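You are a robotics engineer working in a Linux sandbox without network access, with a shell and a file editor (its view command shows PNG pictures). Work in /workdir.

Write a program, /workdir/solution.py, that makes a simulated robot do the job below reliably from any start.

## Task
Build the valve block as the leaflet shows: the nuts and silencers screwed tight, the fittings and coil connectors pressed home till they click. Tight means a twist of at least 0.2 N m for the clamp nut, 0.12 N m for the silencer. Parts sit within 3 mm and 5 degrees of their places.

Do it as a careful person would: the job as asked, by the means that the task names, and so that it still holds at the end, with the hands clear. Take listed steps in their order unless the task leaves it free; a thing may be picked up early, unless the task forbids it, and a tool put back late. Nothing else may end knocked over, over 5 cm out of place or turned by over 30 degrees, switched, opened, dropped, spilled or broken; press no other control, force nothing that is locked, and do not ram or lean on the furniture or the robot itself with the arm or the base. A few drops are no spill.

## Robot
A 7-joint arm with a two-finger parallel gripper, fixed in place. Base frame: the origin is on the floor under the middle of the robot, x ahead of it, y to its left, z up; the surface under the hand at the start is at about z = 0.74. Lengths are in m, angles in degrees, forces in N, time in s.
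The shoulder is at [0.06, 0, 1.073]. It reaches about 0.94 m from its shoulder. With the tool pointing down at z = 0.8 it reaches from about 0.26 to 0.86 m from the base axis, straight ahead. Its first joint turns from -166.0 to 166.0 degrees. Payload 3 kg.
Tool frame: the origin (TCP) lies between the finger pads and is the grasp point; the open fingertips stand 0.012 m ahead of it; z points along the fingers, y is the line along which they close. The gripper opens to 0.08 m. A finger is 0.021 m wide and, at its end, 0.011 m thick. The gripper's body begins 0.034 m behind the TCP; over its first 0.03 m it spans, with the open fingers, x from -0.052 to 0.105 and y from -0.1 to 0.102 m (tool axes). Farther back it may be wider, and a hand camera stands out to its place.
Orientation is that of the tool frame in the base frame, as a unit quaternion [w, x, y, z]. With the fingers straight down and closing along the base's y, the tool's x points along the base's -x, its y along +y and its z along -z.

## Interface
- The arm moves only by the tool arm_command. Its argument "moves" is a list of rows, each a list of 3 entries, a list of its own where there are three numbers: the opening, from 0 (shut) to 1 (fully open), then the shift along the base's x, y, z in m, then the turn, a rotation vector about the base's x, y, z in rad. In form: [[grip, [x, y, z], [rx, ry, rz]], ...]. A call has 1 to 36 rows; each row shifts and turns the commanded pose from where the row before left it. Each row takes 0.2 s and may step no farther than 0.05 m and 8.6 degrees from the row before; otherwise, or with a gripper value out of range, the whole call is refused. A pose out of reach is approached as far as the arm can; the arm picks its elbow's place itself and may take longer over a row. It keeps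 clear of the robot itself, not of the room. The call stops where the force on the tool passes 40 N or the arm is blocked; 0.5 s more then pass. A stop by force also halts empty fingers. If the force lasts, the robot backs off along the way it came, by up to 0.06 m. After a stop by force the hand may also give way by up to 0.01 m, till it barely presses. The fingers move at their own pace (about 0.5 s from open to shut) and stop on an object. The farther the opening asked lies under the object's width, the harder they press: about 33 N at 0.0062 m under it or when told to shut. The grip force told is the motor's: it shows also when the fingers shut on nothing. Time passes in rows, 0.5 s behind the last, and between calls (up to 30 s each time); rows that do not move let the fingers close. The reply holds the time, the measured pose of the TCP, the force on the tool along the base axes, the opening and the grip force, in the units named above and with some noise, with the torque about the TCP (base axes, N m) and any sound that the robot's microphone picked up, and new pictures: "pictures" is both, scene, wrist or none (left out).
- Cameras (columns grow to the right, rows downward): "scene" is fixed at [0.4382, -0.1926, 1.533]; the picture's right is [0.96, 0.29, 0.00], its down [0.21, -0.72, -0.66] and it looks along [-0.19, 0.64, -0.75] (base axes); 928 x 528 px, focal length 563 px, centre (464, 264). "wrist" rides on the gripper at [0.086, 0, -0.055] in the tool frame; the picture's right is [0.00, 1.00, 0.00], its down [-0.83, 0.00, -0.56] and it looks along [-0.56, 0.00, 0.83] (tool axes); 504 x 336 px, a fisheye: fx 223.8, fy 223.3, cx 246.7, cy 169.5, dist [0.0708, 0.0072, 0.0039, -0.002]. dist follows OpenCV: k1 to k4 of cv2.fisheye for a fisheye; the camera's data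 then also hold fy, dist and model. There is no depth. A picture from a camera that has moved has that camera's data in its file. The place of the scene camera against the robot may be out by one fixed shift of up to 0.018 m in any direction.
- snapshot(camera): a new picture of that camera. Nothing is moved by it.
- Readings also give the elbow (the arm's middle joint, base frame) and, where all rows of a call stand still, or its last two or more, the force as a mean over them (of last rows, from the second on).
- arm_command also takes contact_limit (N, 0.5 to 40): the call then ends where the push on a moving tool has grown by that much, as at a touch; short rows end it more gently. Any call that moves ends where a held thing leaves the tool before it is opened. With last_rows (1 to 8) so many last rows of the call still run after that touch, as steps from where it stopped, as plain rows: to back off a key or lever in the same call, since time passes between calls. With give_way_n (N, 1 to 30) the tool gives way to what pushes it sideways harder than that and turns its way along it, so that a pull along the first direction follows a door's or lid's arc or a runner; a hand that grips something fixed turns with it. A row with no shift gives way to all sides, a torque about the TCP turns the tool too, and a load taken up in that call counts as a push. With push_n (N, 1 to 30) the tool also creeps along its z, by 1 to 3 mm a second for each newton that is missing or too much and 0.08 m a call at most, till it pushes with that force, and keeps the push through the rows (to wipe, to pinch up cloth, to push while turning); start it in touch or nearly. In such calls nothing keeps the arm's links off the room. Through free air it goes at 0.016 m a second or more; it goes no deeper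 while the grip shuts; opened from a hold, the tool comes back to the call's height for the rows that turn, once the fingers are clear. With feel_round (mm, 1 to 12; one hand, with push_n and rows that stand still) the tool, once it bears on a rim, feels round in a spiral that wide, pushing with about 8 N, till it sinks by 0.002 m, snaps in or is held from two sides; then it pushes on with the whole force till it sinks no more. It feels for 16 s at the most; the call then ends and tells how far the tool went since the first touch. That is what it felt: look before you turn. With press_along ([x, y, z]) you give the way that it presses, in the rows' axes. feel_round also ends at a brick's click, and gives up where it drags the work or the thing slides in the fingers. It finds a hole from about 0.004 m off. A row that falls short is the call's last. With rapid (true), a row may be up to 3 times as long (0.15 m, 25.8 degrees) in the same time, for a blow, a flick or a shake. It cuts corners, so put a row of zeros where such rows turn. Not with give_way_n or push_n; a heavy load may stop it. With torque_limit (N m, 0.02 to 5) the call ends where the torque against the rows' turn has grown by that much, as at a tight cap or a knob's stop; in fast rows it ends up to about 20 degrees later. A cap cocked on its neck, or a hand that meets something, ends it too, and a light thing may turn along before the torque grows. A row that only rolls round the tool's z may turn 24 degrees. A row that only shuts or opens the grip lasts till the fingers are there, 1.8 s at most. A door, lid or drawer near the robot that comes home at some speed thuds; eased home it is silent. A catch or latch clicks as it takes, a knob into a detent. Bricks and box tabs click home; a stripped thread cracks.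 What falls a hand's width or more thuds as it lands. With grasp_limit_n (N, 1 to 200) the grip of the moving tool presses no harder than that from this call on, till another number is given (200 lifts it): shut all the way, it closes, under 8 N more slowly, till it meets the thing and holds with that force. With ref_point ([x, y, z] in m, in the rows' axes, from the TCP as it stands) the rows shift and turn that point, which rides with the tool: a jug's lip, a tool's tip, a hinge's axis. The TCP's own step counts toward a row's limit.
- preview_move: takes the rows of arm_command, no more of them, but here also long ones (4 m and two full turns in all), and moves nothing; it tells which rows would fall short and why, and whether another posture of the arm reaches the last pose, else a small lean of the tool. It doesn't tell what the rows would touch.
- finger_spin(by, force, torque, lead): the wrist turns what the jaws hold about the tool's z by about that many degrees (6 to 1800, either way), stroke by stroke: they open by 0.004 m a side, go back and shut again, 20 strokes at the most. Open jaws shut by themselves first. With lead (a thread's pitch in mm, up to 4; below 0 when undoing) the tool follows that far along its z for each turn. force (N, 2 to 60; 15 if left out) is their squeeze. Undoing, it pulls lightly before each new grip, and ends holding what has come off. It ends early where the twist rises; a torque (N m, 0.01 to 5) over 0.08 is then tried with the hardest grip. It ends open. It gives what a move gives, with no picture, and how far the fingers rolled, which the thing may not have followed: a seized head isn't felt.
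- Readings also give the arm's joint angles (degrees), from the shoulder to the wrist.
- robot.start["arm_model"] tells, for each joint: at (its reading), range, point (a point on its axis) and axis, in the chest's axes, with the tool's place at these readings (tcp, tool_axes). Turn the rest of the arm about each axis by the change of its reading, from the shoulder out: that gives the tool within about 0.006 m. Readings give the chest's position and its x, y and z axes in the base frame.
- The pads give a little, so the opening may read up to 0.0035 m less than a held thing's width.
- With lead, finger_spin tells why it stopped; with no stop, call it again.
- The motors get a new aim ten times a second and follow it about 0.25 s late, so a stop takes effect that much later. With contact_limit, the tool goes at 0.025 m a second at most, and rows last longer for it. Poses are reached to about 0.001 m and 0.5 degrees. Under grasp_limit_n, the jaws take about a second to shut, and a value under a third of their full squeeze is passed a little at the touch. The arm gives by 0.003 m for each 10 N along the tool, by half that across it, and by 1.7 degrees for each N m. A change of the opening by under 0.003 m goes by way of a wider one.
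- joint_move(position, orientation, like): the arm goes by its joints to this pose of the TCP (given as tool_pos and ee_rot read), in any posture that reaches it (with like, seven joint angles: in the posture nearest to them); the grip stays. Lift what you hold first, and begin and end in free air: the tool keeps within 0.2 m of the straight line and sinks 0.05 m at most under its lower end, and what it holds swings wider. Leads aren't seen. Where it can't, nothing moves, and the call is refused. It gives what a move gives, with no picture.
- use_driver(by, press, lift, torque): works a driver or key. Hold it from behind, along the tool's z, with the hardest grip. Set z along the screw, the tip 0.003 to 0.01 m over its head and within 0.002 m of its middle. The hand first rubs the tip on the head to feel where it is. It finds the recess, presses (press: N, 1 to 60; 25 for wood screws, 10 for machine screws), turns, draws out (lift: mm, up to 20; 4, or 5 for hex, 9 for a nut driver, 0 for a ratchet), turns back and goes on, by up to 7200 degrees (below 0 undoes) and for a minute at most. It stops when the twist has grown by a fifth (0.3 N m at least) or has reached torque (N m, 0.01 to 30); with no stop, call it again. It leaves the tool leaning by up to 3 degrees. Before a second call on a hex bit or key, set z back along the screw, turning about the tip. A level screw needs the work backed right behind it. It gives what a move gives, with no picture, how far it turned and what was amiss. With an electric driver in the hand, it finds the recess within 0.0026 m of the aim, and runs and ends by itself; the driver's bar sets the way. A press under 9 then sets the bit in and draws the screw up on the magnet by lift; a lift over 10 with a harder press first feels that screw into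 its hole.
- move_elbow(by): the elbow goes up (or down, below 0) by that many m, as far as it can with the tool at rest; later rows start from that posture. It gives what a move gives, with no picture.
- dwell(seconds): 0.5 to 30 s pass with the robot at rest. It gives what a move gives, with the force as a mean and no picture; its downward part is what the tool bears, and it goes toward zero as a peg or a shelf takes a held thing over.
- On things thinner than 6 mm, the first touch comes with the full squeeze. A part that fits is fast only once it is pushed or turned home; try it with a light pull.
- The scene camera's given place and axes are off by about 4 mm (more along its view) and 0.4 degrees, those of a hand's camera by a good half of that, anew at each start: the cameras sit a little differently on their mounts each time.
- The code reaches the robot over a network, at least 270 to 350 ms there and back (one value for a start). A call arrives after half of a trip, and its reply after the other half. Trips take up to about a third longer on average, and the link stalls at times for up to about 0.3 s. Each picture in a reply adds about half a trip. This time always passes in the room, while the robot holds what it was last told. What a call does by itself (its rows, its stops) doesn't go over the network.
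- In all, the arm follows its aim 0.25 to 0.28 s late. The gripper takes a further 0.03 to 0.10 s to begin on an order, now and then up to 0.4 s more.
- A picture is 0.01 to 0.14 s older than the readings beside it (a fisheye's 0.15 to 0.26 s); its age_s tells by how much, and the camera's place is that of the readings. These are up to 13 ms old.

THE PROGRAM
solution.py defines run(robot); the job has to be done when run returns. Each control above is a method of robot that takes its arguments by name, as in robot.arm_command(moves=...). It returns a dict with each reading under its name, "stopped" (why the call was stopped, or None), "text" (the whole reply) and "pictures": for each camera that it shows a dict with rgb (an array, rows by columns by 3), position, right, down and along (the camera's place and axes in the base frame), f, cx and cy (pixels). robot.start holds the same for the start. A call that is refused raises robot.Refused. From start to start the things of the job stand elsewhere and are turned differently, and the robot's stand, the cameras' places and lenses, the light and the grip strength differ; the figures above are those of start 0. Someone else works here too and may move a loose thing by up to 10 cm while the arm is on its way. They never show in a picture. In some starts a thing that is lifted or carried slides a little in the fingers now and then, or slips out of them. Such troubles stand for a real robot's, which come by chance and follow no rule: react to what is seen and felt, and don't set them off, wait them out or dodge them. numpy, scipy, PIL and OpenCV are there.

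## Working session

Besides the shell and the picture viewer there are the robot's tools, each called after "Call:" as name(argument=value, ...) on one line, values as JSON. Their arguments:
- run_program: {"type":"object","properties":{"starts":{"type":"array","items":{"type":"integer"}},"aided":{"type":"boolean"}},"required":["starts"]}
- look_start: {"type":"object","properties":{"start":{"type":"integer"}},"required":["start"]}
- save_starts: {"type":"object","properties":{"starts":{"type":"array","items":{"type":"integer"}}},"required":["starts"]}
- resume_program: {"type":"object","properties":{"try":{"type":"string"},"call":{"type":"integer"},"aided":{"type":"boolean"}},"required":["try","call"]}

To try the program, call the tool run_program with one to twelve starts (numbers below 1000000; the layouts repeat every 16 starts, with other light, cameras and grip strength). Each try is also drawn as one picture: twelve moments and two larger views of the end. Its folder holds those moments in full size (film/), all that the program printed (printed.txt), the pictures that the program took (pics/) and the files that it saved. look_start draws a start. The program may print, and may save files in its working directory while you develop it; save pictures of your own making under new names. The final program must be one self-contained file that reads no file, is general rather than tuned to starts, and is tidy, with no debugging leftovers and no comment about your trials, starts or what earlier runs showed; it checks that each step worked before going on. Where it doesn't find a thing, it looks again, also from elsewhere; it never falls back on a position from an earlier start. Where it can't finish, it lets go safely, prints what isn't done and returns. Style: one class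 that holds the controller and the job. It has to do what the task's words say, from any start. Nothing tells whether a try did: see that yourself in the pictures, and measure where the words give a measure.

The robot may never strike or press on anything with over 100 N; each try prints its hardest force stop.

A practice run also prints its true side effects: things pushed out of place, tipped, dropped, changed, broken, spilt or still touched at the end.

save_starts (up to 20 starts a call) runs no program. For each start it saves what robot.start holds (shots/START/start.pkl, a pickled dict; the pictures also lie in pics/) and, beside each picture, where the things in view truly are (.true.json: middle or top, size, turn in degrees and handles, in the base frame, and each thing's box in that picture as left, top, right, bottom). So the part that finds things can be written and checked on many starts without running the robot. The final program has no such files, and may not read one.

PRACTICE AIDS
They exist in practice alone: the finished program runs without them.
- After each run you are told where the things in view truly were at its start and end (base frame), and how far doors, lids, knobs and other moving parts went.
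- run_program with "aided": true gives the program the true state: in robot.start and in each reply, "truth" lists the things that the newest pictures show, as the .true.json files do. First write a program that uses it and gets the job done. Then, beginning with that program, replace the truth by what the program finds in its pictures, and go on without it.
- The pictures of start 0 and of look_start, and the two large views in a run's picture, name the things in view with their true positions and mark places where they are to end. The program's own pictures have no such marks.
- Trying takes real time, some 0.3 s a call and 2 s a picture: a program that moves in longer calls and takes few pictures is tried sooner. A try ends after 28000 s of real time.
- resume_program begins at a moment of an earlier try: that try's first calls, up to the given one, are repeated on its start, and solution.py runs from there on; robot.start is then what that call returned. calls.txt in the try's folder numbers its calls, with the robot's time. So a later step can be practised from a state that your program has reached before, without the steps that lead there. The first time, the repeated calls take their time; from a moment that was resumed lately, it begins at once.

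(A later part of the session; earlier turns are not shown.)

```bash
cd /workdir; cat src/g_plan*
```

```text
# Grasps

RELEASE_GAP = 7
STEP = 8  # the turn between two readings of the twist
PATIENCE = 40  # for work without headway, in moves; a mishap counts as four


def handling(holds, symmetry, entry, push, rest=0, lean=33, thread=None,
             steady=True, topples=False, askew=False, clicks=False):
    """How a kind of part is grasped and seated.

    Each hold is the axis along which the fingers close, a width, the middle of the contact and a cost. The
    part looks the same after a turn by its symmetry. The hand may come askew to flat sides, which then turn
    square between the fingers. The part meets its seat at the entry height and, pushed, sinks to its rest.
    On the table it may stand steadily or not, and may have to be toppled from its edge onto its foot.
    """
    holds = [(*middle, *90 * np.cross(Y, axis), width, cost) for axis, width, middle, cost in holds]
    pad_spots = (0, 7, 0), (0, 3, 1), (0, 9.5, 2), (5, 7, 2), (-5, 7, 2), (5, 9.5, 3), (-5, 9.5, 3)
    gaps = [(16, 0, 0, 0), (9, 0, 0, 2.5), (5, 0, 0, 7)]
    if askew:
        gaps += [(16, -20, 0, 18), (16, 20, 0, 18), (24, 0, -30, 18), (24, 0, 30, 18)]
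    table = np.array([(*hold, flip, tilt, *spot, *gap) for hold, flip, tilt, spot, gap
                      in product(holds, (0, 180), range(-180, 180, 10), pad_spots, gaps)])
    width, cost, flip, tilt, aside, ahead, off_middle, gap, slant, skew, awkward = table.T[6:]
    contacts, pads = motion(table[:, :6]) @ down(0, 0, 0, flip, tilt), shift(-aside, 0, -ahead)
    return Record(grasps=contacts @ pads, approaches=contacts @ turn(X, slant) @ turn(Z, skew) @ pads,
                  square=slant + skew == 0, widths=width, openings=width + gap, costs=cost + off_middle + awkward,
                  twins=turn(Z, np.arange(0, 360, symmetry)), entry=entry, push=push, rest=rest, lean=lean,
                  thread=thread, steady=steady, topples=topples, clicks=clicks)


def make_handlings():
    """A thread has the degrees it runs, the tool's height over the seat, the twist needed and the twist aimed at."""
    block = [(Y, 56, (0, 0, 15), 0.5), (Z, 26.2, (0, -12, 13), 4), (X, 22, (0, 0, 20), 4)]
    block += [(X, 22, (0, y, 16), 1 + abs(y) / 8) for y in (-12, 0, 12)]
    valve = handling(block + [(Y, 20.9, (0, 17.3, 33.5), 0), (X, 20.8, (0, 17.3, 33.5), 2)], 360, 8, 12, askew=True)
    bar = [(Y, 16, (x, 0, 7), abs(x) / 12) for x in (0, 9, 16, 23, -16, 35, -35, 50, -50)]
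    bar += [(Y, 16, (x, 0, 8.5), 4) for x in (0, 16, -16)] + [(Z, 9.7, (x, 1, 5), abs(x) / 12) for x in (0, 30, -30)]
    silencer = [(Y, 24.4, (0, 0, 19), 0), (Y, 18.6, (0, 0, 34), 6), (Z, 46.5, (0, 0, 23), 9)]
    fitting = [(Y, 14, (0, 0, 19.5), 0), (Y, 14, (0, 0, 24), 1), (Z, 32, (0, 0, 16), 9)]
    return {
        'silencer': handling(silencer, 15, 7, 4, 3, steady=False,
                             thread=Record(run=1060, height=29, needed=0.12, aim=0.17)),
        'fitting': handling(fitting, 15, 9, 10, steady=False, clicks=True),
        'red valve': valve, 'green valve': valve, 'blue valve': valve,
        'blanking block': handling(block, 180, 8, 12, askew=True),
        'clamp bar': handling(bar, 180, 23, 10, lean=12, topples=True),
        'nut': handling([(Y, 26.8, (0, 0, 8), 0), (Z, 16, (0, 0, 8), 9)], 15, 14, 4, 6,
                        thread=Record(run=2100, height=18, needed=0.2, aim=0.29)),
        'connector': handling([(Y, 21.6, (0, 0, 12), 0), (Z, 26, (0, 0, 13), 9)], 90, 7, 10, askew=True, clicks=True),
    }


def is_tight(thread, twists):
    """Whether the twist has twice passed its aim, or is as much as the fingers can give before they slip."""
    return (sum(twist > thread.aim for twist in twists) > 1
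            or len(twists) > (12 if max(twists, default=0) > 1.2 * thread.needed else 40))


def make_seats():
    """The places on the manifold, with the leaflet's steps that fill them."""
    steps = ([('silencer', *port, 24) for port in SILENCER_PORTS],
             [('fitting', *port, 22) for port in FITTING_PORTS],
             [(name, x, 16, BLOCK_TOP) for name, x in STATIONS.items()],
             [('clamp bar', 0, 10, 57.5)],
             [('nut', *stud, 67.5) for stud in STUDS],
             [('connector', x, 33.3, BLOCK_TOP + 40) for name, x in STATIONS.items() if 'valve' in name])
    return [Record(name=name, place=shift(*place), step=number, part=None, done=False, turned=0.0, twist=None)
            for number, step in enumerate(steps, 2) for name, *place in step]


def fits_in_hand(part, index):
    """Whether a grasp leaves the part touched by the pads alone."""
    kind, opening = part.kind, round(part.kind.openings[index])
    closing, coming = hand_points(round(kind.widths[index] + 4), opening), hand_points(opening, opening)
    points = np.r_[apply(kind.grasps[index], closing[length(closing) < 130]),
                   apply(kind.approaches[index], coming[length(coming) < 130])]
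    return all((points @ body.planes[:, :3].T + body.planes[:, 3]).max(1).min() > 1.2 for body in part.shape.solids)


def releasing_hand(width):
    return hand_points(round(width), round(width + RELEASE_GAP))


def least_lean(grasps, poses, limit, extras=0.0):
    """For each grasp, the least that its lean costs with the part at any of the poses."""
    ways, index = np.unique(grasps[:, :3, 2].round(4), axis=0, return_inverse=True)
    return (lean_costs(-ways @ poses[:, 2, :3].T, limit) + extras).min(1, initial=np.inf)[index.ravel()]


def plan_move(arm, ground, part, pose, goals=None, extras=0.0, lean=MAX_LEAN, cap=np.inf):
    """The cheapest grasp that works where a part lies and, if there are goals, at one of them."""
    kind, starts = part.kind, pose @ part.kind.twins
    ahead = np.zeros(len(kind.costs)) if goals is None else least_lean(kind.grasps, goals, lean, extras)
    bounds = kind.costs + least_lean(kind.approaches, starts, MAX_LEAN) + ahead
    best, order = Record(part=part, cost=np.inf), np.argsort(bounds)
    for batch in np.split(order, range(24, len(order), 24)):
        batch = batch[bounds[batch] < cap - 0.7]
        if not len(batch):
            break
        hands = [hand_points(round(kind.widths[index]), round(kind.openings[index])) for index in batch]
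        tools = starts @ kind.approaches[batch, None]
        repeats = sum((length(tools[..., :3, 3] - failed[:3, 3]) < 8) & (abs(tools[..., :3, 1] @ failed[:3, 1]) > 0.9)
                      for failed in part.failures)
        picks = rate(arm, ground, tools, hands, kind.costs[batch, None] + 8 * repeats, cap=cap)
        costs = np.where(picks.min(1) + ahead[batch] < cap, picks.min(1), np.inf)
        fit = [row for row in np.flatnonzero(costs < cap) if fits_in_hand(part, batch[row])]
        if fit and goals is not None:
            costs[fit] = rate(arm, ground, goals @ kind.grasps[batch[fit], None],
                              map(releasing_hand, kind.widths[batch[fit]]), costs[fit, None] + extras, lean, cap).min(1)
        if fit and costs[fit].min() < cap:
            row = fit[costs[fit].argmin()]
            index, cap = batch[row], costs[row]
            best = Record(part=part, cost=cap, start=starts[picks[row].argmin()], square=kind.square[index],
                          approach=kind.approaches[index], grasp=kind.grasps[index],
                          width=kind.widths[index], opening=kind.openings[index])
    return best


def set_on(height, poses, corners):
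    """Poses moved up or down till the lowest of some corners is at a height."""
    return shift(z=height - apply(poses, corners)[..., 2].min(-1)) @ poses


def table_places(arm, ground, table, part):
    """Open places for each way a part can rest and head, with costs that favour it upright.

    Each is a pose at which the part is let go, perhaps tipped a little, and the pose into which it falls.
    """
    across, along = np.meshgrid(np.linspace(-0.4, 0.4, 21) * table.width, np.arange(40, 0.7 * table.depth, 25))
    spots = (table.pose @ shift(across.T, along.T)).reshape(3, -1, 4, 4)
    awkward = ((length(spots[..., :2, 3] - arm.pivots[0, :2]) - 520) / 120) ** 2
    corners, outline = part.shape.corners, part.shape.edges.points[::len(part.shape.edges.points) // 40]
    rests = part.shape.rests[0 if part.kind.steady else 1:1 if part.kind.topples else None]
    for rest, yaw in product(rests, range(0, 360, 30)):
        ends = spots @ turn(Z, yaw) @ rest
        space = ground.space[cells(ground, ends, outline)[0]].min(-1)
        crowding = np.where(space > 10, 250 / (space + 1), np.inf) + awkward
        best = range(3), crowding.argmin(1)
        width, depth, height = np.ptp(apply(rest, corners), axis=0)
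        tips = [(X, 0)] + [(axis, tip) for axis, base in ((X, depth), (Y, width)) for tip in (-30, -20, 20, 30)
                           if base < 60 and abs(tip) < 0.8 * np.degrees(np.arctan2(base, height))]
        tips += [(X, tip) for tip in (-66, 66) if part.kind.topples]
        for axis, tip in tips:
            releases = set_on(3 * (abs(tip) > 45), spots[best] @ turn(Z, yaw) @ turn(axis, tip) @ rest, corners)
            yield from zip(releases, ends[best], crowding[best] + 25 * (1 - rest[2, 2]) + abs(tip) / 4)


def holder_places(ground, holder, part):
    """The like for a part that has no foot to stand on, with its stub in a free hole of the holder."""
    shoulder = np.concatenate([body.corners for body in part.shape.solids[1:]])
    for hole in HOLDER_HOLES:
        frames = holder.pose @ shift(*hole) @ turn(Z, np.arange(0, 360, 30))
        ends = set_on(HOLDER_TOP, frames, shoulder)
        if room(ground, shift(z=14) @ ends[:1], part.shape.edges.points)[0] > 2:
            for tip in range(-20, 21, 10):
                releases = set_on(HOLDER_TOP, frames @ turn(Y, tip) @ shift(z=-3.7), shoulder)
                yield from zip(releases, ends, [5 + abs(tip) / 4] * len(ends))
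```

```bash
cd /workdir; sed -n 1,380p src/h_job.py
```

```text
class ValveBlockJob:
    """The controller and the job. A RuntimeError stands for a mishap, after which the table is looked over anew."""

    def __init__(self, robot):
        self.robot, self.now, self.mishaps = robot, robot.start, (RuntimeError, robot.Refused)
        self.aim, self.opening = self.tool, 1000 * self.now['width']
        self.arm = make_arm(robot.start)
        self.chance = np.random.default_rng(0)
        self.mount, self.table, self.voids = np.eye(4), None, []
        self.held, self.grasp, self.first_grasp = None, None, None
        self.width, self.dangling, self.clicked = 0.0, False, False
        self.seats, self.step = make_seats(), 1
        kinds = make_handlings()
        self.things = [Record(name=name, shape=shape, kind=kinds.get(name), pose=None, seat=None, failures=[])
                       for name, shape in make_shapes().items()
                       for _ in range(max(1, sum(seat.name == name for seat in self.seats)))]
        self.leaflet, self.manifold, self.holder = self.things[:3]

    # Moving

    @property
    def tool(self):
        return tool_pose(self.now)

    @property
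    def joints(self):
        return np.array(self.now['joint angles'])

    @property
    def hub(self):
        """A place on the table over which the arm has room to all sides."""
        return apply(self.table.pose, 100 * Y)

    def call(self, control, **arguments):
        """Works a control and returns why it stopped, if it did."""
        self.now = getattr(self.robot, control)(**arguments)
        heard = str(self.now.get('heard'))
        self.clicked = (self.clicked or 'snap' in heard or 'click' in heard) and 'pop' not in heard
        if self.held:
            self.check_hold()
        return self.now['stopped']

    def check_hold(self):
        """Notices by the opening when the held part is gone, or has slid down and hangs by a narrower piece."""
        part, width = self.held, 1000 * self.now['width']
        if width < 3:
            self.held, self.aim, self.opening = None, self.tool, RELEASE_GAP
            raise RuntimeError(f'the {part.name} slipped out of the fingers')
        if width < self.width - 6:
            self.aim, self.width = self.tool, width
            self.take(part, self.grasp @ inv(self.tool) @ shift(z=12) @ self.tool, dangling=True)
            raise RuntimeError(f'the {part.name} slid down in the fingers')

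    def glide(self, goal, speed=120.0, turning=40.0, least_rows=1, **limits):
        """Moves the tool along a straight line and returns whether one of the given limits stopped it."""
        way, swing = goal[:3, 3] - self.aim[:3, 3], spin(self.aim, goal)
        rows = max(least_rows, int(np.ceil(max(length(way) / speed, length(swing) / turning) / 0.2)))
        row = [min(self.opening / 80, 1.0), (way / rows / 1000).tolist(), np.radians(swing / rows).tolist()]
        for first in range(0, rows, 36):
            stopped = self.call('arm_command', moves=[row] * min(36, rows - first), **limits)
            if stopped:
                break
        lag = self.tool[:3, 3] - goal[:3, 3]
        if 'push_n' in limits:
            self.aim = self.tool if stopped else shift(z=lag[2] - GIVE * self.now['force'][2]) @ goal
        elif stopped and 'contact_limit' in limits:
            share = 1 + way @ lag / (way @ way + 1e-6)
            self.aim = stepped(self.aim, share * way, np.clip(share, 0, 1) * swing)
        elif stopped or length(lag) > 15:
            self.aim = self.tool
            raise RuntimeError(stopped or 'the arm fell short')
        else:
            self.aim = goal
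        return bool(stopped)

    def creep(self, goal, speed=25.0, force=4.0):
        """Moves the tool gently where nothing should be in the way."""
        if self.glide(goal, speed, contact_limit=force) and length(self.aim[:3, 3] - goal[:3, 3]) > 2:
            raise RuntimeError('the hand met something')

    def grip(self, opening):
        self.opening = opening
        self.glide(self.aim)

    def swing(self, goal, joints):
        """Moves the arm by its joints and returns whether it had a way there."""
        position = (goal[:3, 3] + TABLE_HEIGHT * Z) / 1000
        orientation = np.roll(Rotation.from_matrix(goal[:3, :3]).as_quat(), 1)
        try:
            stopped = self.call('joint_move', position=position.tolist(), orientation=orientation.tolist(),
                                like=joints.tolist())
        except self.robot.Refused:
            return False
        self.aim = self.tool if stopped else goal
        if stopped:
            raise RuntimeError(stopped)
        return True

    def go(self, goal, above=0.0, opening=None):
        """Takes the hand up, across and down to a height above a goal, clear of all that is known."""
        if self.held:
            points = np.r_[releasing_hand(self.width), apply(inv(self.grasp), self.held.shape.edges.points)]
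        else:
            points = hand_points(round(self.opening), round(self.opening))
        ground, stop = self.ground(), shift(z=above) @ goal
        last, costs = postures(self.arm, ground, goal[None])
        if costs[0] == np.inf:
            raise RuntimeError('a goal is out of reach')
        for extra, detours in (0, DETOURS), (30, DETOURS[-3:]), (60, DETOURS[-1:]):
            tools, joints = plan_route(self.arm, ground, np.array([self.aim, goal]), np.r_[[self.joints], last],
                                       max(self.aim[2, 3], stop[2, 3]) + extra, points, self.hub, detours)
            if tools[0, 2, 3] > self.aim[2, 3] + 1:
                self.glide(tools[0])
            if all(map(self.swing, tools[1:], joints[1:])):
                break
        else:
            raise RuntimeError('the arm finds no way')
        if opening not in (None, self.opening) or self.aim[2, 3] > stop[2, 3] + 1:
            self.opening = self.opening if opening is None else opening
            self.glide(stop, 80)

    def feel(self):
        """The mean upward force on the tool."""
        self.call('dwell', seconds=1)
        return self.now['force'][2]

    def push(self, force, **feeling):
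        """Presses down till the force is borne or a click is heard."""
        for _ in range(4):
            stopped = self.glide(self.aim, least_rows=6, push_n=force, press_along=[0, 0, -1], **feeling)
            if stopped or self.clicked or self.now['force'][2] > 0.6 * force:
                return

    def roll(self, degrees, way=np.zeros(3), pace=23, **limits):
        """Rolls the tool about its own axis, by the pace in each row, and returns how far it got."""
        rows, before, swing = int(abs(degrees) // pace) + 1, self.tool, self.aim[:3, 2] * degrees
        row = [self.opening / 80, (way / rows / 1000).tolist(), np.radians(swing / rows).tolist()]
        if self.call('arm_command', moves=[row] * rows, **limits):
            self.aim = self.tool
            if not limits:
                raise RuntimeError(self.now['stopped'])
            return (spin(self.tool, before)[2] + 10) % 360 - 10
        self.aim = stepped(self.aim, way, swing)
        if 'push_n' in limits:
            self.aim[2, 3] = self.tool[2, 3] - GIVE * limits['push_n']
        return degrees

    def ease_off(self):
        if self.now['force'][2] > 2:
            self.glide(shift(z=GIVE * self.now['force'][2]) @ self.aim, 10)

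    def let_go(self):
        """Takes the push off, opens the fingers a little and draws them up clear."""
        self.held = None
        self.ease_off()
        self.grip(self.width + RELEASE_GAP)
        self.glide(shift(z=25) @ self.aim, 30)

    # Knowing where things are

    def scenery(self, *left_out):
        """Solids and pose of each thing whose place is known."""
        for thing in self.things:
            if thing.seat:
                thing.pose = self.manifold.pose @ thing.seat.place
        if self.held:
            self.held.pose = self.tool @ inv(self.grasp)
        return [(thing.shape.solids, thing.pose) for thing in self.things
                if thing.pose is not None and not any(thing is other for other in left_out)]

    def ground(self, *left_out, step=0):
        """The map of what the hand must keep clear of, with the seats up to a step of the leaflet filled."""
        solids = {thing.name: thing.shape.solids for thing in self.things}
        coming = [(solids[seat.name], self.manifold.pose @ seat.place) for seat in self.seats
                  if seat.step <= step and not seat.part]
        fixed = [(self.table.walls, self.table.pose), (self.arm.column, np.eye(4))]
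        if self.leaflet.pose is not None:
            fixed.append((self.leaflet.shape.solids, self.leaflet.pose @ shift(y=-8)))
        return make_ground(self.table, fixed + self.scenery(self.held, *left_out) + coming)

    def loose_parts(self):
        return [thing for thing in self.things if thing.kind and not thing.seat and thing.pose is not None]

    def expect(self, views, *left_out):
        for view in views:
            expect(view, [(self.table.solids, self.table.pose)] + self.scenery(*left_out))

    def look(self):
        view = make_view(self.robot.snapshot(camera='wrist')['pictures']['wrist'], self.mount)
        view.masks = [(hand_solids(round(1000 * self.now['width']))[:5], self.tool)]
        self.expect([view])
        read_colours(view, view.expected == SHADE['table'])
        return view

    def look_from(self, tools):
        """Views from those of the tool poses that can be reached."""
        ground, hand = self.ground(), hand_points(80, 80)
        costs = rate(self.arm, ground, np.array([tools]), [hand])[0]
        views = []
        for tool in np.array(tools)[costs < 10]:
            self.go(tool)
            views.append(self.look())
        return views

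    def look_at(self, point, distance, last_view, *left_out):
        """A view of a point from a side where nothing hides it, and well away from the last view."""
        tools = down(*point, np.arange(0, 360, 20), [[0], [20], [40]]).reshape(-1, 4, 4) @ shift(z=-distance)
        eyes = apply(tools, apply(inv(self.tool), last_view.pose[:3, 3]))
        costs = rate(self.arm, self.ground(), tools[None], [hand_points(80, 80)])[0]
        costs += length(spin(self.aim, tools)) / 40 + 20 * (1 - length(eyes - last_view.pose[:3, 3]) / 110).clip(0)
        for solids, pose in self.scenery(*left_out):
            costs += 10 * ~in_sight(solids, apply(inv(pose), point + 0 * eyes), apply(inv(pose), eyes))
        return self.look_from([tools[costs.argmin()]])

    def refit(self, thing, views, reach=1.5):
        """Corrects a thing's place on the table, and returns whether the views bear it out."""
        self.expect(views, thing)
        spread = slides(thing.shape, reach) * [1, 1, 0, 0, 0, 1]
        match = settle(thing.shape, thing.pose[None], views, spread, self.chance)
        if match.quality > thing.shape.doubt and match.seen > 0.15:
            thing.pose = untwisted(thing.shape, match.pose, thing.pose)
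            return True
        return False

    def refit_manifold(self, view):
        """Follows the manifold as it creeps, by its own edges and those of the parts that are done."""
        done = [seat for seat in self.seats if seat.done]
        solids = self.manifold.shape.solids + [solid(body.colour, apply(seat.place, body.corners))
                                               for seat in done for body in seat.part.shape.solids]
        block = Record(solids=solids, edges=edge_points(solids, 3), middle=self.manifold.shape.middle)
        for reach in 0, 3:
            if reach and not self.refit(self.manifold, [view], reach):
                raise RuntimeError('the manifold is not where it was')
            self.expect([view], self.manifold, *(seat.part for seat in done))
            self.manifold.pose, _, share = align(block, self.manifold.pose, [view], (1.5, 1.5, 0, 0, 0, 0.6),
                                                 spans=(6, 4, 3, 2, 1.5))
            if share > 0.52:
                return

    def refit_held(self, view, trusted=True):
        """Corrects the grasp by how the held part is seen: much as it was taken, or slid between the fingers."""
        part, taken = self.held, self.tool @ inv(self.first_grasp)
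        self.expect([view], part)
        snug, slid = (settle(part.shape, taken[None], [view], np.array(spread), self.chance, self.tool)
                      for spread in ((0.4, 0.2, 1.5, 0.2, 0.5, 0.2), (2, 0.3, 4, 0.5, 7, 0.5)))
        has_slid = slid.quality > max((1.2 if trusted else 1) * snug.quality, part.shape.doubt)
        self.grasp = inv(untwisted(part.shape, (slid if has_slid else snug).pose, taken)) @ self.tool
        if has_slid:
            self.first_grasp = self.grasp

    def find(self, thing, views):
        """Searches the views for a thing, on the table or lying loose in a seat, and enters it in them."""
        matches = search(thing.shape, views, self.table, self.scenery(thing) + self.voids, self.chance)
        matches += [self.in_seat(thing.shape, seat, views, thing.kind.rest)
                    for seat in self.open_seats(thing) if seat.step <= self.step]
        matches = [match for match in matches if match.quality > thing.shape.doubt and match.seen > 0.3]
        if matches:
            thing.pose = max(matches, key=lambda match: match.merit).pose
            for view in views:
                paint(view, thing.shape.solids, thing.pose)

    def find_manifold(self, views):
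        """Searches the views for the manifold, whatever is seated on it."""
        block = self.manifold, *(seat.part for seat in self.seats)
        self.expect(views, *block)
        matches = search(self.manifold.shape, views, self.table, self.scenery(*block), self.chance)
        best = max(matches, key=lambda match: match.merit, default=None)
        if best and best.quality > 0.7 * self.manifold.shape.doubt:
            self.manifold.pose = best.pose

    def overview(self, spread=0.0):
        """Views of the whole table; with a spread, from places and directions that differ at random."""
        places = [(0, 115, 90), (-0.24, 115, 90), (-0.21, 245, 115), (0.28, 245, 70), (0.24, 115, 90)]
        places = places + spread * self.chance.uniform(-1, 1, (5, 3)) * (0.17, 70, 60)
        return self.look_from([self.table.pose @ down(x * self.table.width, y, 215, yaw) for x, y, yaw in places])

    def corner_views(self, last_view):
        corners = np.array(list(product((-0.38, 0.38), (0.12, 0.72), [20]))) * (self.table.width, self.table.depth, 1)
        return [view for corner in apply(self.table.pose, corners) for view in self.look_at(corner, 170, last_view)]

    def survey(self, views):
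        """Finds everything afresh, and looks again from elsewhere while something is missing."""
        for attempt in range(3):
            if attempt:
                views = views[-5:] + (self.corner_views(views[-1]) if attempt == 1 else self.overview(1.0))
            moved = not self.refit(self.manifold, views)
            for thing in self.things[2:]:
                if not thing.seat and thing is not self.held:
                    thing.pose = None
            if moved:
                self.find_manifold(views)
            self.expect(views)
            for thing in self.things:
                if thing.pose is None:
                    self.find(thing, views)
            self.voids = []
            if all(thing.pose is not None for thing in self.things):
                return

    def come_over_table(self):
        """Finds the table in the scene camera's picture and brings the arm over it with the elbow on top."""
        view = make_view(self.robot.snapshot(camera='scene')['pictures']['scene'])
        self.table = find_table([view], [pale_blue(view)], self.arm.pivots[0])
        goal = apply(self.table.pose, np.array([0, 115, 280]))
        for _ in range(6):
            roll = 0 if abs(self.joints[2]) < 60 else self.arm.limits[6].mean() - self.joints[6]
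            try:
                self.glide(shift(*goal - self.aim[:3, 3]) @ self.aim @ turn(Z, np.clip(roll, -60, 60)))
            except RuntimeError:
                self.aim = self.tool
            if length(goal - self.aim[:3, 3]) < 20 and abs(self.joints[2]) < 60:
                return
            self.call('move_elbow', by=0.3)
        raise RuntimeError('the arm does not come over the table')

    def get_bearings(self):
        """Finds the manifold, calibrates the hand's camera on it, then measures the table and finds the parts."""
        self.mount, self.manifold.pose = np.eye(4), None
        for attempt in range(4):
            views = self.overview(min(attempt, 1))
            self.leaflet.pose = None
            self.expect(views)
            self.find(self.leaflet, views)
            self.find(self.manifold, views)
            if self.manifold.pose is not None:
                break
        else:
            raise RuntimeError('the manifold is not in sight')
        x, y = self.manifold.pose[:2, 3] - self.arm.pivots[0, :2]
        frame = shift(*self.manifold.pose[:3, 3]) @ turn(Z, np.degrees(np.arctan2(y, x)))
        close = self.look_from([frame @ down(*place) for place in (
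            (0, -30, 120, -85), (30, 0, 120, 0), (60, 0, 130, 0, -25), (-30, 0, 130, 0, 25), (0, 30, 120, 85))])
        self.expect(views + close, self.manifold)
        self.manifold.pose, self.mount, share = align(
            self.manifold.shape, self.manifold.pose, views + close, (10, 10, 0, 0, 0, 2),
            spans=(12, 8, 6, 4, 3, 2, 1.5, 1.5), mount=(4, 4, 4, 0.5, 0.5, 0.5))
        if share < 0.5:
            raise RuntimeError('the views of the manifold do not agree')
        for view in views:
            view.pose = view.given @ self.mount
        masks = [(view.fit[SHADE['table']].reshape(view.rim.shape) > 0.6) & (view.depth > 150) for view in views]
        self.table = find_table(views, masks, self.arm.pivots[0])
        self.refit(self.leaflet, views, 5)
        self.survey(views)

    def inspect(self, part, tool, opening):
        """Looks closely at how a part lies."""
        self.go(tool, max(100 - tool[2, 3], 60), opening)
        views = [self.look()]
        self.expect(views, part)
        match = identify(part.shape, part.pose, views, self.chance)
        if not stands(match.pose) or not stands(part.pose):
            for _ in range(2):
                views += self.look_at(apply(part.pose, part.shape.middle), 100, views[-1], part)
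            self.expect(views, part)
            match = identify(part.shape, part.pose, views, self.chance)
        if match.quality < part.shape.doubt or match.seen < 0.4:
            self.voids.append((part.shape.solids, part.pose))
            raise RuntimeError(f'the {part.name} is not where it was')
        part.pose = match.pose

    # Choosing what to do

    def open_seats(self, part):
        return [seat for seat in self.seats if seat.name == part.name and not seat.part]

    def seat_poses(self, part):
        places = np.array([seat.place for seat in self.open_seats(part)])
        return (self.manifold.pose @ places[:, None] @ part.kind.twins).reshape(-1, 4, 4)

    def parking_places(self, part, ground):
        """Poses to let a part go at, the poses it then takes, and their costs."""
        places = list(table_places(self.arm, ground, self.table, part))
        if not part.kind.steady and self.holder.pose is not None:
            places += holder_places(ground, self.holder, part)
        return map(np.array, zip(*places))

    def plan_seating(self, part, pose, ground, cap=np.inf):
```

```bash
cd /workdir; sed -n 381,740p src/h_job.py
```

```text
        plan = plan_move(self.arm, ground, part, pose, self.seat_poses(part), lean=part.kind.lean, cap=cap)
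        plan.seats = plan.cost < np.inf and plan.square
        return plan

    def plan_parking(self, part, ground, cap):
        releases, _, costs = self.parking_places(part, ground)
        plan = plan_move(self.arm, ground, part, part.pose, releases, costs + 12, cap=cap)
        plan.seats = False
        return plan

    def plan(self, part, *left_out, cap=np.inf):
        """How to take a part: straight to its seat if it is due and that goes well, else to an open place."""
        ground, due = self.ground(part, *left_out), self.open_seats(part)[0].step == self.step
        seating = self.plan_seating(part, part.pose, ground, cap if due else 0)
        if seating.cost < 22:
            return seating
        return min(seating, self.plan_parking(part, ground, min(seating.cost, cap)), key=lambda plan: plan.cost)

    def will_be_shut_in(self, part):
        """Whether the parts of the present step, once seated, would hinder the hand at a later one."""
        if self.open_seats(part)[0].step <= self.step or length(part.pose[:2, 3] - self.manifold.pose[:2, 3]) > 260:
            return False
        now, later = (self.ground(*self.loose_parts(), step=step) for step in (0, self.step))
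        cost = plan_move(self.arm, now, part, part.pose).cost
        return cost < np.inf and plan_move(self.arm, later, part, part.pose, cap=cost + 7).cost == np.inf

    def choose(self):
        """The part to move next: the easiest that is due, or else a neighbour that is in the way of one."""
        due = [part for part in self.loose_parts() if self.open_seats(part)[0].step == self.step]
        if not due:
            raise RuntimeError('a part is missing')
        for cap in 12, np.inf:
            best = min((self.plan(part, cap=cap) for part in due), key=lambda plan: plan.cost)
            if best.cost < np.inf:
                return best
        for part, other in product(due, self.loose_parts()):
            near = length(apply(part.pose, part.shape.corners) - other.pose[:3, 3]).min() < 130
            if near and other is not part and self.plan(part, other).cost < np.inf:
                plan = self.plan(other)
                if plan.cost < np.inf:
                    return plan
        raise RuntimeError(f'no way to take hold of the {due[0].name}')

    # Handling parts

    def take(self, part, grasp, dangling=False):
        self.held, self.grasp, self.first_grasp, self.dangling = part, grasp, grasp, dangling

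    def pick(self, plan):
        """Takes a part as planned, aiming by a last picture."""
        part = plan.part
        part.failures.append(plan.start @ plan.approach)
        self.go(plan.start @ plan.approach, 30, plan.opening)
        part.pose = plan.start
        if not self.refit(part, [self.look()]) or length(part.pose[:3, 3] - plan.start[:3, 3]) > 6:
            raise RuntimeError(f'the {part.name} is not where it was')
        goal, self.width = part.pose @ plan.approach, plan.width
        self.glide(shift(z=24) @ goal, 25)
        self.creep(goal)
        self.grip(0)
        if not -4.5 < 1000 * self.now['width'] - plan.width < (2 if plan.square else 9):
            self.grip(plan.opening)
            raise RuntimeError(f'the fingers did not close squarely on the {part.name}')
        error = inv(goal) @ self.tool
        self.take(part, plan.grasp @ shift(error[0, 3], 0, error[2, 3]))
        if self.glide(shift(z=12) @ self.aim, 25, contact_limit=10):
            for seat in self.open_seats(part):
                if length((self.manifold.pose @ seat.place - part.pose)[:3, 3]) < 3 + part.kind.rest:
                    return self.leave_in(seat)
            self.let_go()
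            raise RuntimeError(f'the {part.name} is caught')
        part.failures.pop()

    def choose_place(self):
        """Where the held part is let go, how high above that the hand is sure to be clear, and how it then lies."""
        part, ground = self.held, self.ground()
        releases, ends, extras = self.parking_places(part, ground)
        later, hand = self.ground(step=self.open_seats(part)[0].step - 1), releasing_hand(self.width)
        options = []
        for spare, penalty in (0, 0), (2, 14), (6, 30), (15, 60):
            costs = rate(self.arm, ground, (shift(z=spare) @ releases @ self.grasp)[None], [hand], extras + penalty)[0]
            for index in np.argsort(costs)[:10]:
                if costs[index] < min(options, default=(np.inf,))[0] - 6:
                    seating = min(self.plan_seating(part, ends[index], later, 30).cost, 30)
                    options.append((costs[index] + seating, spare, index))
        if not options:
            raise RuntimeError(f'no place to set the {part.name} down')
        _, spare, index = min(options)
        return releases[index], spare, ends[index]

    def park(self):
        """Sets the held part down at an open place from which it can be taken well."""
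        part = self.held
        release, spare, end = self.choose_place()
        in_holder = apply(end, part.shape.corners)[:, 2].min() > 1
        self.go(shift(z=spare) @ release @ self.grasp, 25)
        view, before = self.look(), self.holder.pose
        if in_holder and self.refit(self.holder, [view], 3):
            release, end = self.holder.pose @ inv(before) @ [release, end]
        self.refit_held(view)
        target = shift(z=spare) @ release @ self.grasp
        if not self.glide(shift(z=12) @ target, 25, contact_limit=3):
            self.glide(shift(z=-5) @ target, 8, contact_limit=2)
        if in_holder and self.tool[2, 3] > target[2, 3] + 2.5:
            self.push(3, feel_round=3)
            if self.tool[2, 3] > target[2, 3] + 4:
                raise RuntimeError(f'the {part.name} does not go into the holder')
        if part.kind.topples and release[2, 2] < 0.5:
            self.topple()
        self.let_go()
        part.pose = end

    def topple(self):
        """Pushes the held part, which leans on its edge, over with one finger as the other gets out of its way."""
        self.held, side = None, -np.sign(self.aim[2, 1]) * unit(self.aim[:2, 1])
        self.ease_off()
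        for gap, along, up in (4, 3, 0.7), (4, 5, 0.7), (12, 5, 1.5), (12, 4, 0):
            self.opening = self.width + gap
            self.glide(shift(*along * side, up) @ self.aim, 8)

    def holds_fast(self):
        """Tries what is between the fingers with a light pull."""
        before = self.aim
        self.glide(shift(z=GIVE * self.feel() + 1.8) @ self.aim, 5)
        fast = self.feel() < -2.5
        self.glide(before, 5)
        return fast

    def press_home(self, target):
        """Lowers the held part into its seat and presses it; returns whether it went in."""
        kind, self.clicked = self.held.kind, False
        sunk = target[2, 3] + kind.rest + min(4, 0.4 * (kind.entry - kind.rest))
        if not self.glide(shift(z=kind.entry + 3) @ target, 15, contact_limit=4):
            self.glide(shift(z=-3) @ target, 7, contact_limit=4)
        self.push(kind.push)
        if self.tool[2, 3] > sunk and not self.clicked:
            self.push(kind.push, feel_round=3)
            self.push(kind.push)
        if self.tool[2, 3] < sunk and kind.clicks and not self.clicked:
            self.push(1.8 * kind.push)
            return self.clicked or self.holds_fast()
        return self.clicked or self.tool[2, 3] < sunk

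    def leave_in(self, seat):
        """Lets go of the held part in a seat and looks whether it stays there."""
        part = self.held
        seat.part, seat.done, part.seat = part, not part.kind.thread, seat
        self.let_go()
        if seat.done:
            self.check_seated([seat], [self.look()])

    def insert(self):
        """Carries the held part to a seat and presses it in."""
        part, poses = self.held, self.seat_poses(self.held)
        costs = rate(self.arm, self.ground(), (poses @ self.grasp)[None], [releasing_hand(self.width)],
                     lean=part.kind.lean + 5)[0]
        if costs.min() == np.inf:
            return self.park()
        seat = self.open_seats(part)[costs.argmin() // len(part.kind.twins)]
        place = inv(self.manifold.pose) @ poses[costs.argmin()]
        self.go(self.manifold.pose @ place @ self.grasp, max(95 - place[2, 3], 35))
        for attempt in range(4):
            view = self.look()
            self.refit_manifold(view)
            self.refit_held(view, trusted=attempt < 2)
            target = self.manifold.pose @ place @ self.grasp
            if attempt and self.press_home(target):
                return self.leave_in(seat)
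            clear = shift(z=part.kind.entry + 14) @ target
            self.ease_off()
            if not attempt:
                self.glide(clear, 40, 20)
            elif self.glide(raised(self.aim, clear[2, 3]), 20, contact_limit=10):
                return self.leave_in(seat)
        self.park()
        raise RuntimeError(f'the {part.name} does not go in')

    def in_seat(self, shape, seat, views, slack):
        """How well the views show a part in a seat, or raised by up to some slack."""
        poses = shift(z=np.linspace(0, slack, 3)) @ self.manifold.pose @ seat.place
        return settle(shape, poses, views, np.r_[0.5, 0.5, 0.7, 0, 0, 0.5], self.chance)

    def vacate(self, seat):
        seat.part.seat = None
        seat.part, seat.done = None, False

    def check_seated(self, seats, views):
        """Frees a seat whose part is not seen in it."""
        for seat in seats:
            part = seat.part
            self.expect(views, part)
            match = self.in_seat(part.shape, seat, views, 0 if seat.done else part.kind.rest)
            if match.seen > 0.45 and match.quality < 0.45 * part.shape.doubt:
                self.vacate(seat)
                raise RuntimeError(f'the {seat.name} is not in its seat')

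    def screwing_arc(self, seat, width):
        """The tool pose from which the hand can roll farthest round a seat, and how far that is."""
        over = self.manifold.pose @ seat.place @ down(0, 0, seat.part.kind.thread.height, 0)
        ground, tools = self.ground(seat.part), over @ turn(Z, [0, 120, 240])
        joints, costs = postures(self.arm, ground, tools)
        off_middle = joints[costs.argmin(), 6] - self.arm.limits[6].mean()
        tools = tools[costs.argmin()] @ turn(Z, np.arange(-140, 141, 4) - off_middle)
        ends = np.flatnonzero(np.diff(np.r_[0, room(ground, tools, releasing_hand(width)) > 1, 0])).reshape(-1, 2)
        if not len(ends):
            raise RuntimeError(f'no room to turn the {seat.name}')
        first, beyond = max(ends, key=np.ptp)
        spare = max(beyond - first - 60, 0) // 2
        return tools[first + spare], 4 * (beyond - first - 1 - 2 * spare)

    def tighten(self, thread, arc, twists):
        """Turns on in small steps, noting the twist after each, while it is there but not yet enough."""
        rolled = 0
        while rolled + STEP < arc and not is_tight(thread, twists):
            yielding = (0.12 * np.multiply(self.now['force'], (1, 1, 2))).clip(-0.6, 0.6)
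            rolled += self.roll(STEP, yielding, pace=3)
            twists.append(self.now['torque'][2])
            if len(twists) > 4 and max(twists[-5:]) < 0.075:
                twists.clear()
                break
        return rolled

    def stroke(self, thread, span, twists):
        """One turn of the hand: briskly while the part runs freely, in steps once it has seated."""
        rolled = 0
        for _ in range(4):
            if not twists and rolled + STEP < span:
                rolled += self.roll(span - rolled, pace=16, push_n=3, torque_limit=0.6 * thread.needed + 0.02)
            rolled += self.tighten(thread, span - rolled, twists)
        return rolled

    def unscrew(self, seat, start, span):
        """Turns a part back to the start of its thread."""
        for _ in range(int(seat.turned // span) + 2):
            self.grip(self.width + RELEASE_GAP)
            self.roll(span, start[:3, 3] - self.aim[:3, 3])
            self.grip(0)
            self.roll(-span, pace=16)
        seat.turned = 0.0

    def screw(self, seat):
        """Turns a part stroke by stroke till it is tight."""
        part, thread, self.width = seat.part, seat.part.kind.thread, seat.part.kind.widths[0]
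        self.go(self.screwing_arc(seat, self.width)[0], 30, self.width + 12)
        view = self.look()
        self.refit_manifold(view)
        self.check_seated([seat], [view])
        start, span = self.screwing_arc(seat, self.width)
        self.creep(start)
        twists, backed_off = [], False
        for _ in range(int(1.5 * thread.run / span) + 8):
            self.grip(0)
            if not -4.5 < 1000 * self.now['width'] - self.width < 2:
                self.let_go()
                raise RuntimeError(f'the fingers did not close squarely on the {seat.name}')
            rolled = self.stroke(thread, span, twists)
            seat.turned += rolled
            if is_tight(thread, twists) and (backed_off or seat.turned > 0.5 * thread.run):
                seat.done, seat.twist = True, max(twists)
                return self.let_go()
            self.grip(self.width + RELEASE_GAP)
            self.roll(-rolled, start[:3, 3] - self.aim[:3, 3])
            if is_tight(thread, twists):
                self.unscrew(seat, start, span)
                twists, backed_off = [], True
        self.grip(0)
        if self.holds_fast():
            self.let_go()
        else:
            self.vacate(seat)
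            self.take(part, inv(shift(z=part.kind.rest) @ part.pose) @ self.tool)
        raise RuntimeError(f'the {seat.name} does not come tight')

    # The job

    def move(self, plan):
        """Inspects a part, plans again by what is seen, and takes it up."""
        part, tool = plan.part, plan.start @ plan.approach
        part.failures.append(tool)
        self.inspect(part, tool, plan.opening)
        part.failures.pop()
        plan = self.plan(part)
        if plan.cost < np.inf:
            self.pick(plan)
        if self.held:
            self.insert() if plan.seats else self.park()

    def advance(self):
        """Does the next piece of work."""
        waiting = [seat for seat in self.seats if not seat.done]
        loose = [seat for seat in waiting if seat.part]
        if self.held:
            self.insert() if self.open_seats(self.held)[0].step == self.step else self.park()
        elif loose:
            self.screw(loose[0])
        elif waiting[0].step != self.step:
            self.step = waiting[0].step
            for part in self.loose_parts():
                if self.will_be_shut_in(part):
                    plan = self.plan(part)
                    if plan.cost < np.inf:
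                        self.move(plan)
        else:
            self.move(self.choose())

    def reorient(self):
        """Looks the table over, from scratch as long as the work has not begun."""
        if self.step == 1:
            self.come_over_table()
            self.get_bearings()
            return
        self.glide(shift(z=20) @ self.aim, 30)
        self.glide(raised(self.aim, 140))
        self.glide(shift(*20 * unit((self.hub - self.aim[:3, 3])[:2])) @ self.aim)
        if self.held and self.dangling:
            self.park()
        self.survey(self.overview(0.3))

    def build(self):
        """Works till all is done, or till many moves and mishaps in a row have brought no headway."""
        most_done, patience, lost = 0, PATIENCE, True
        while most_done < len(self.seats) and patience > 0:
            try:
                if lost:
                    self.reorient()
                lost, patience = False, patience - 1
                self.advance()
            except self.mishaps as mishap:
                print(f'Setback: {mishap}.')
                lost, patience = True, patience - 3
            done = sum(seat.done for seat in self.seats)
            if done > most_done:
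                most_done, patience = done, PATIENCE

    def put_down(self):
        """Sets the held part down at an open place or, failing that, right below."""
        try:
            self.park()
        except RuntimeError:
            if self.held:
                self.glide(shift(z=-self.aim[2, 3]) @ self.aim, 25, contact_limit=3)
                self.let_go()

    def finish(self):
        """Builds the block, leaves the hand empty and clear, and tells what is not done."""
        self.build()
        try:
            if self.held:
                self.put_down()
            self.glide(raised(self.aim, 180))
        except self.mishaps as mishap:
            print(f'While drawing back: {mishap}.')
        faults = [f'{seat.name} not fitted' for seat in self.seats if not seat.done]
        faults += [f'{seat.name} not tight' for seat in self.seats
                   if seat.done and seat.twist and seat.twist < seat.part.kind.thread.needed]
        print('Not done: ' + ', '.join(faults) + '.' if faults else 'The valve block is built.')


def run(robot):
    ValveBlockJob(robot).finish()
```

```bash
cd /workdir; cat src/f_arm.py
```

```text
# The arm

def tool_pose(reading):
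    pose = shift(*np.multiply(reading['tool_pos'], 1000) - TABLE_HEIGHT * Z)
    pose[:3, :3] = Rotation.from_quat(np.roll(reading['ee_rot'], -1)).as_matrix()
    return pose


def make_arm(start):
    """The arm's joints at the start, their useful ranges, and points that enclose its wrist and its column."""
    model = start['arm_model']
    pivots = (np.array(model['point']) + start['chest position']) * 1000 - TABLE_HEIGHT * Z
    axes, limits = unit(np.array(model['axis'])), np.array(model['range'])
    limits[3] += 26, 3  # the elbow is straight well before one limit, and works close to the other
    balls = pivots[5], pivots[5] + 75 * axes[5], pivots[6] - 90 * axes[6], pivots[6] - 150 * axes[6]
    return Record(rest=np.array(model['at']), limits=limits, pivots=pivots, axes=axes, tool=tool_pose(start),
                  wrist=np.concatenate([middle + 58 * SIGHTS for middle in balls]),
                  column=[rod('unknown', 115, 0, pivots[0, 2] + 70, *pivots[0, :2])])


def links(arm, joints):
    """How each link has moved since the start, for each set of joint angles."""
    turns = (joints - arm.rest)[..., None] * arm.axes
    moves = motion(np.concatenate([0 * turns, turns], -1))
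    moves[..., :3, 3] = arm.pivots - np.einsum('njab,jb->nja', moves[..., :3, :3], arm.pivots)
    for joint in range(1, 7):
        moves[:, joint] = moves[:, joint - 1] @ moves[:, joint]
    return moves


def solve(arm, tools, joints, kept=None):
    """Joint angles near the given ones for the tool poses, and which are reached; one joint may be kept as it is."""
    joints, busy = joints + np.zeros((len(tools), 7)), np.ones(len(tools), bool)
    lowest, highest = np.r_[arm.limits[:6] + (5.5, -5.5), [(-np.inf, np.inf)]].T
    ease = np.where(np.arange(7) == kept, 0, (1, 1, 0.25, 1, 1, 1, 1))
    for _ in range(20):
        angles = joints[busy]
        moves = links(arm, angles)
        reached = moves[:, 6] @ arm.tool
        miss = np.c_[(tools[busy] - reached)[:, :3, 3], 300 * np.radians(spin(reached, tools[busy]))]
        axes = (moves[..., :3, :3] @ arm.axes[..., None])[..., 0]
        levers = reached[:, None, :3, 3] - (moves @ shift(*arm.pivots.T))[..., :3, 3]
        effects = ease[:, None] * np.concatenate([np.cross(axes, levers), 300 * axes], 2)
        for _ in range(2):
            step = np.linalg.solve(effects @ effects.swapaxes(1, 2) + 50 * np.eye(7), effects @ miss[..., None])
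            effects *= np.where(step < 0, (angles > lowest)[..., None], (angles < highest)[..., None])
        step = ease * step[..., 0] / np.maximum(1, abs(step).max(1) / 0.5)
        joints[busy] = (angles + np.degrees(step)).clip(lowest, highest)
        busy[busy] = length(miss) > 1
        if not busy.any():
            break
    return joints, ~busy


def strain(arm, joints):
    """A cost that grows toward the joints' limits."""
    margins = np.minimum(joints - arm.limits[:, 0], arm.limits[:, 1] - joints)
    costs = 3 * ((1 - margins / 25).clip(0) ** 2).sum(1) + (joints[:, 4] / 70) ** 2
    return np.where(margins.min(1) > 5, costs + abs(joints[:, 6] - arm.limits[6].mean()) / 300, np.inf)


# Keeping clear

CELL = 1.5
MAX_LEAN = 52
POSTURES = (  # joint angles to start from, the joint that is kept, and a cost
    ((0, 25, 0, 120, 0, 45, 0), 2, 0),
    ((0, 25, 0, 120, 0, -15, 0), 2, 1),
    ((-30, 25, 30, 120, 0, 25, 0), 2, 2.5),
    ((30, 25, -30, 120, 0, 25, 0), 2, 2.5),
    ((-65, -30, 85, 165, 70, 30, -45), 4, 6))
DETOURS = ([], [(1, 0)], [(0, 0.35)], [(2, 0.35)], [(1, 0.5)], [(0, 0.35), (2, 0.35)],
           [(0, 0.35), (1, 0.5), (2, 0.35)], [(0, 0.9), (2, 0.9)])
MARGINS = 1.5, 3, 4.5, 7.5, 12
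ROOM_COSTS = np.array([np.inf, 12, 4, 1.5, 0.5, 0])


def make_ground(table, obstacles):
    """Height map round the table, grown by each margin, and how much bare table there is round each cell."""
    border = round(150 / CELL)
    frame = shift(table.width / 2 + border * CELL, border * CELL) @ inv(table.pose)
    heights = np.zeros((round(table.depth / CELL) + 2 * border, round(table.width / CELL) + 2 * border), np.float32)
    for solids, pose in obstacles:
        local = frame @ pose
        for body in solids:
            corners = apply(local, body.corners)[:, 1::-1] / CELL
            low, high = np.int32([corners.min(0), corners.max(0) + 2]).clip(0, heights.shape)
            window = slice(low[0], high[0]), slice(low[1], high[1])
            rows, columns = np.mgrid[window]
            eyes = apply(inv(local), np.dstack([columns * CELL, rows * CELL, np.full(rows.shape, 1000)]))
            heights[window] = np.maximum(heights[window], 1000 - entry(body, eyes, -local[None, 2:3, :3]))
    layers = []
    for margin in MARGINS:
        disc = np.uint8(np.hypot(*np.mgrid[-8:9, -8:9]) < margin / CELL + 0.5)
        layers.append(cv2.dilate(heights + (heights > 0) * np.float32(max(0.6 * margin - 1.5, 0)), disc) + 1.5)
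    bare = np.pad(np.uint8(heights == 0)[border:-border, border:-border], border)
    return Record(frame=frame, size=heights.shape, layers=np.reshape(layers, (len(MARGINS), -1)),
                  space=CELL * cv2.distanceTransform(bare, cv2.DIST_L2, 5).ravel())


def cells(ground, poses, points):
    """Map cells and heights of points that are carried to each of the poses."""
    local = np.float32(ground.frame @ poses)
    across, along, height = np.moveaxis(local[..., :3, :3] @ np.float32(points.T) + local[..., :3, 3:], -2, 0)
    rows, columns = np.int32(along / CELL + 0.5), np.int32(across / CELL + 0.5)
    return rows.clip(0, ground.size[0] - 1) * ground.size[1] + columns.clip(0, ground.size[1] - 1), height


def room(ground, poses, points):
    """For each pose, how many of the margins all the points keep."""
    index, height = cells(ground, poses, points)
    near = np.nonzero(height < ground.layers[-1].take(index))
    kept = np.full(len(poses), len(MARGINS))
    np.minimum.at(kept, near[0], (height[near] > ground.layers[:, index[near]]).sum(0))
    return kept


@lru_cache(64)
def hand_points(narrow, wide):
    """Points on the hand as its fingers go from one opening to another, too close in front to let a stud through."""
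    fingers, body = hand_solids(narrow)[:4] + hand_solids(wide)[:4], hand_solids(wide)[5:]
    eyes = np.mgrid[-55:110:5.0, -110:110:5, 0:1].reshape(3, -1).T
    depths = np.min([entry(piece, eyes, -Z[None]) for piece in body], 0)
    front = eyes[depths < np.inf] - np.outer(depths[depths < np.inf], Z)
    return np.float32(np.r_[edge_points(fingers, 3).points, face_points(fingers, 1000).points,
                            edge_points(body, 6).points, face_points(body, 1500).points, front])


def lean_costs(downness, limit):
    lean = np.degrees(np.arccos(downness.clip(-1, 1)))
    return np.where(lean < limit, (lean / 20) ** 2 + 0.6 * (lean > 7), np.inf)


def raised(poses, height):
    return shift(z=(height - poses[..., 2, 3]).clip(0)) @ poses


def postures(arm, ground, tools):
    """The best joint angles for each tool pose, which is to be reached from above, and their costs."""
    wrist = tools[:, :3, 3] - 200 * tools[:, :3, 2] - arm.pivots[0]
    bearing = np.degrees(np.arctan2(wrist[:, 1], wrist[:, 0]))
    yaw = np.degrees(np.arctan2(-tools[:, 0, 1] - tools[:, 1, 0], tools[:, 1, 1] - tools[:, 0, 0]))
    headings = np.c_[bearing, np.zeros((len(tools), 5)), bearing - yaw]
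    best, costs, middle = np.zeros((len(tools), 7)), np.full(len(tools), np.inf), arm.limits[6].mean()
    for guess, kept, penalty in POSTURES:
        rows = np.flatnonzero((costs > penalty + 1) & (length(wrist) < (810 if kept == 2 else 360)))
        if len(rows):
            low, reached = solve(arm, tools[rows], headings[rows] + guess, kept)
            low[:, 6] = (low[:, 6] - middle + 180) % 360 - 180 + middle
            high, also_reached = solve(arm, raised(tools[rows], 140), low)
            cost = penalty + sum(strain(arm, joints) + ROOM_COSTS[room(ground, links(arm, joints)[:, 5], arm.wrist)]
                                 for joints in (low, high)) / 2
            better = reached & also_reached & (cost < costs[rows])
            better &= (abs(high - low)[:, 3:].max(1) < 50) & (abs(low[:, 4]) < 100)
            best[rows[better]], costs[rows[better]] = low[better], cost[better]
    return best, costs


def rate(arm, ground, tools, hands, extras=0.0, lean=MAX_LEAN, cap=np.inf):
    """Costs of the likeliest tool poses, a row of them for each hand.

    They are infinite where the hand touches something, is out of reach or would cost more than the cap.
    """
    costs = lean_costs(-tools[..., 2, 2], lean) + extras
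    for row, poses, points in zip(costs, tools, hands):
        uphill = np.float32(poses[row < cap, 2])
        row[row < cap] += np.where((uphill[:, :3] @ points.T).min(1) + uphill[:, 3] > 1.5, 0, np.inf)
        row[np.argsort(row)[80:]] = np.inf
        row[row < cap] += ROOM_COSTS[room(ground, poses[row < cap], points)]
    costs[costs < cap] += postures(arm, ground, tools[costs < cap])[1]
    return np.where(costs < cap, costs, np.inf)


def plan_route(arm, ground, ends, end_joints, lowest, points, hub, detours):
    """Low tool poses and their joint angles, by which the arm can swing from above one end to above the other.

    A detour stops at the start (0), halfway (1) or at the goal (2), each drawn by some share toward a hub.
    """
    guide_joints = np.linspace(*end_joints, 3)
    guides = np.array([ends[0], links(arm, guide_joints)[1, 6] @ arm.tool, ends[1]])
    guides[1, :3, 3] = ends[:, :3, 3].mean(0)
    heights = [lowest] + [height for height in (60, 80, 100, 115, 130, 150, 180, 220, 280) if height > lowest]
    ways = sorted(product(heights, detours), key=lambda way: way[0] + 45 * len(way[1]))
    for wanted, (height, detour) in product((max(room(ground, raised(ends, 500), points).min(), 1), 1), ways):
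        stops = (0, 0), *detour, (2, 0)
        tools = np.array([shift(*pull * (hub - guides[stop, :3, 3])[:2]) @ guides[stop] for stop, pull in stops])
        tools = raised(tools, height)
        joints, reached = solve(arm, tools, guide_joints[[stop for stop, _ in stops]])
        if reached[1:].all() and strain(arm, joints[1:]).max() < np.inf:
            moves = links(arm, np.concatenate([np.linspace(one, other, 3 + int(abs(other - one).sum() / 2))
                                               for one, other in zip(joints, joints[1:])]))
            path = shift(z=-10) @ moves[:, 6] @ arm.tool
            if (path[:, 2, 3].min() > height - 50 and room(ground, moves[:, 5], arm.wrist).min() > 0
                    and room(ground, path, points).min() >= wanted):
                return tools, joints
    raise RuntimeError('no clear way for the hand')
```

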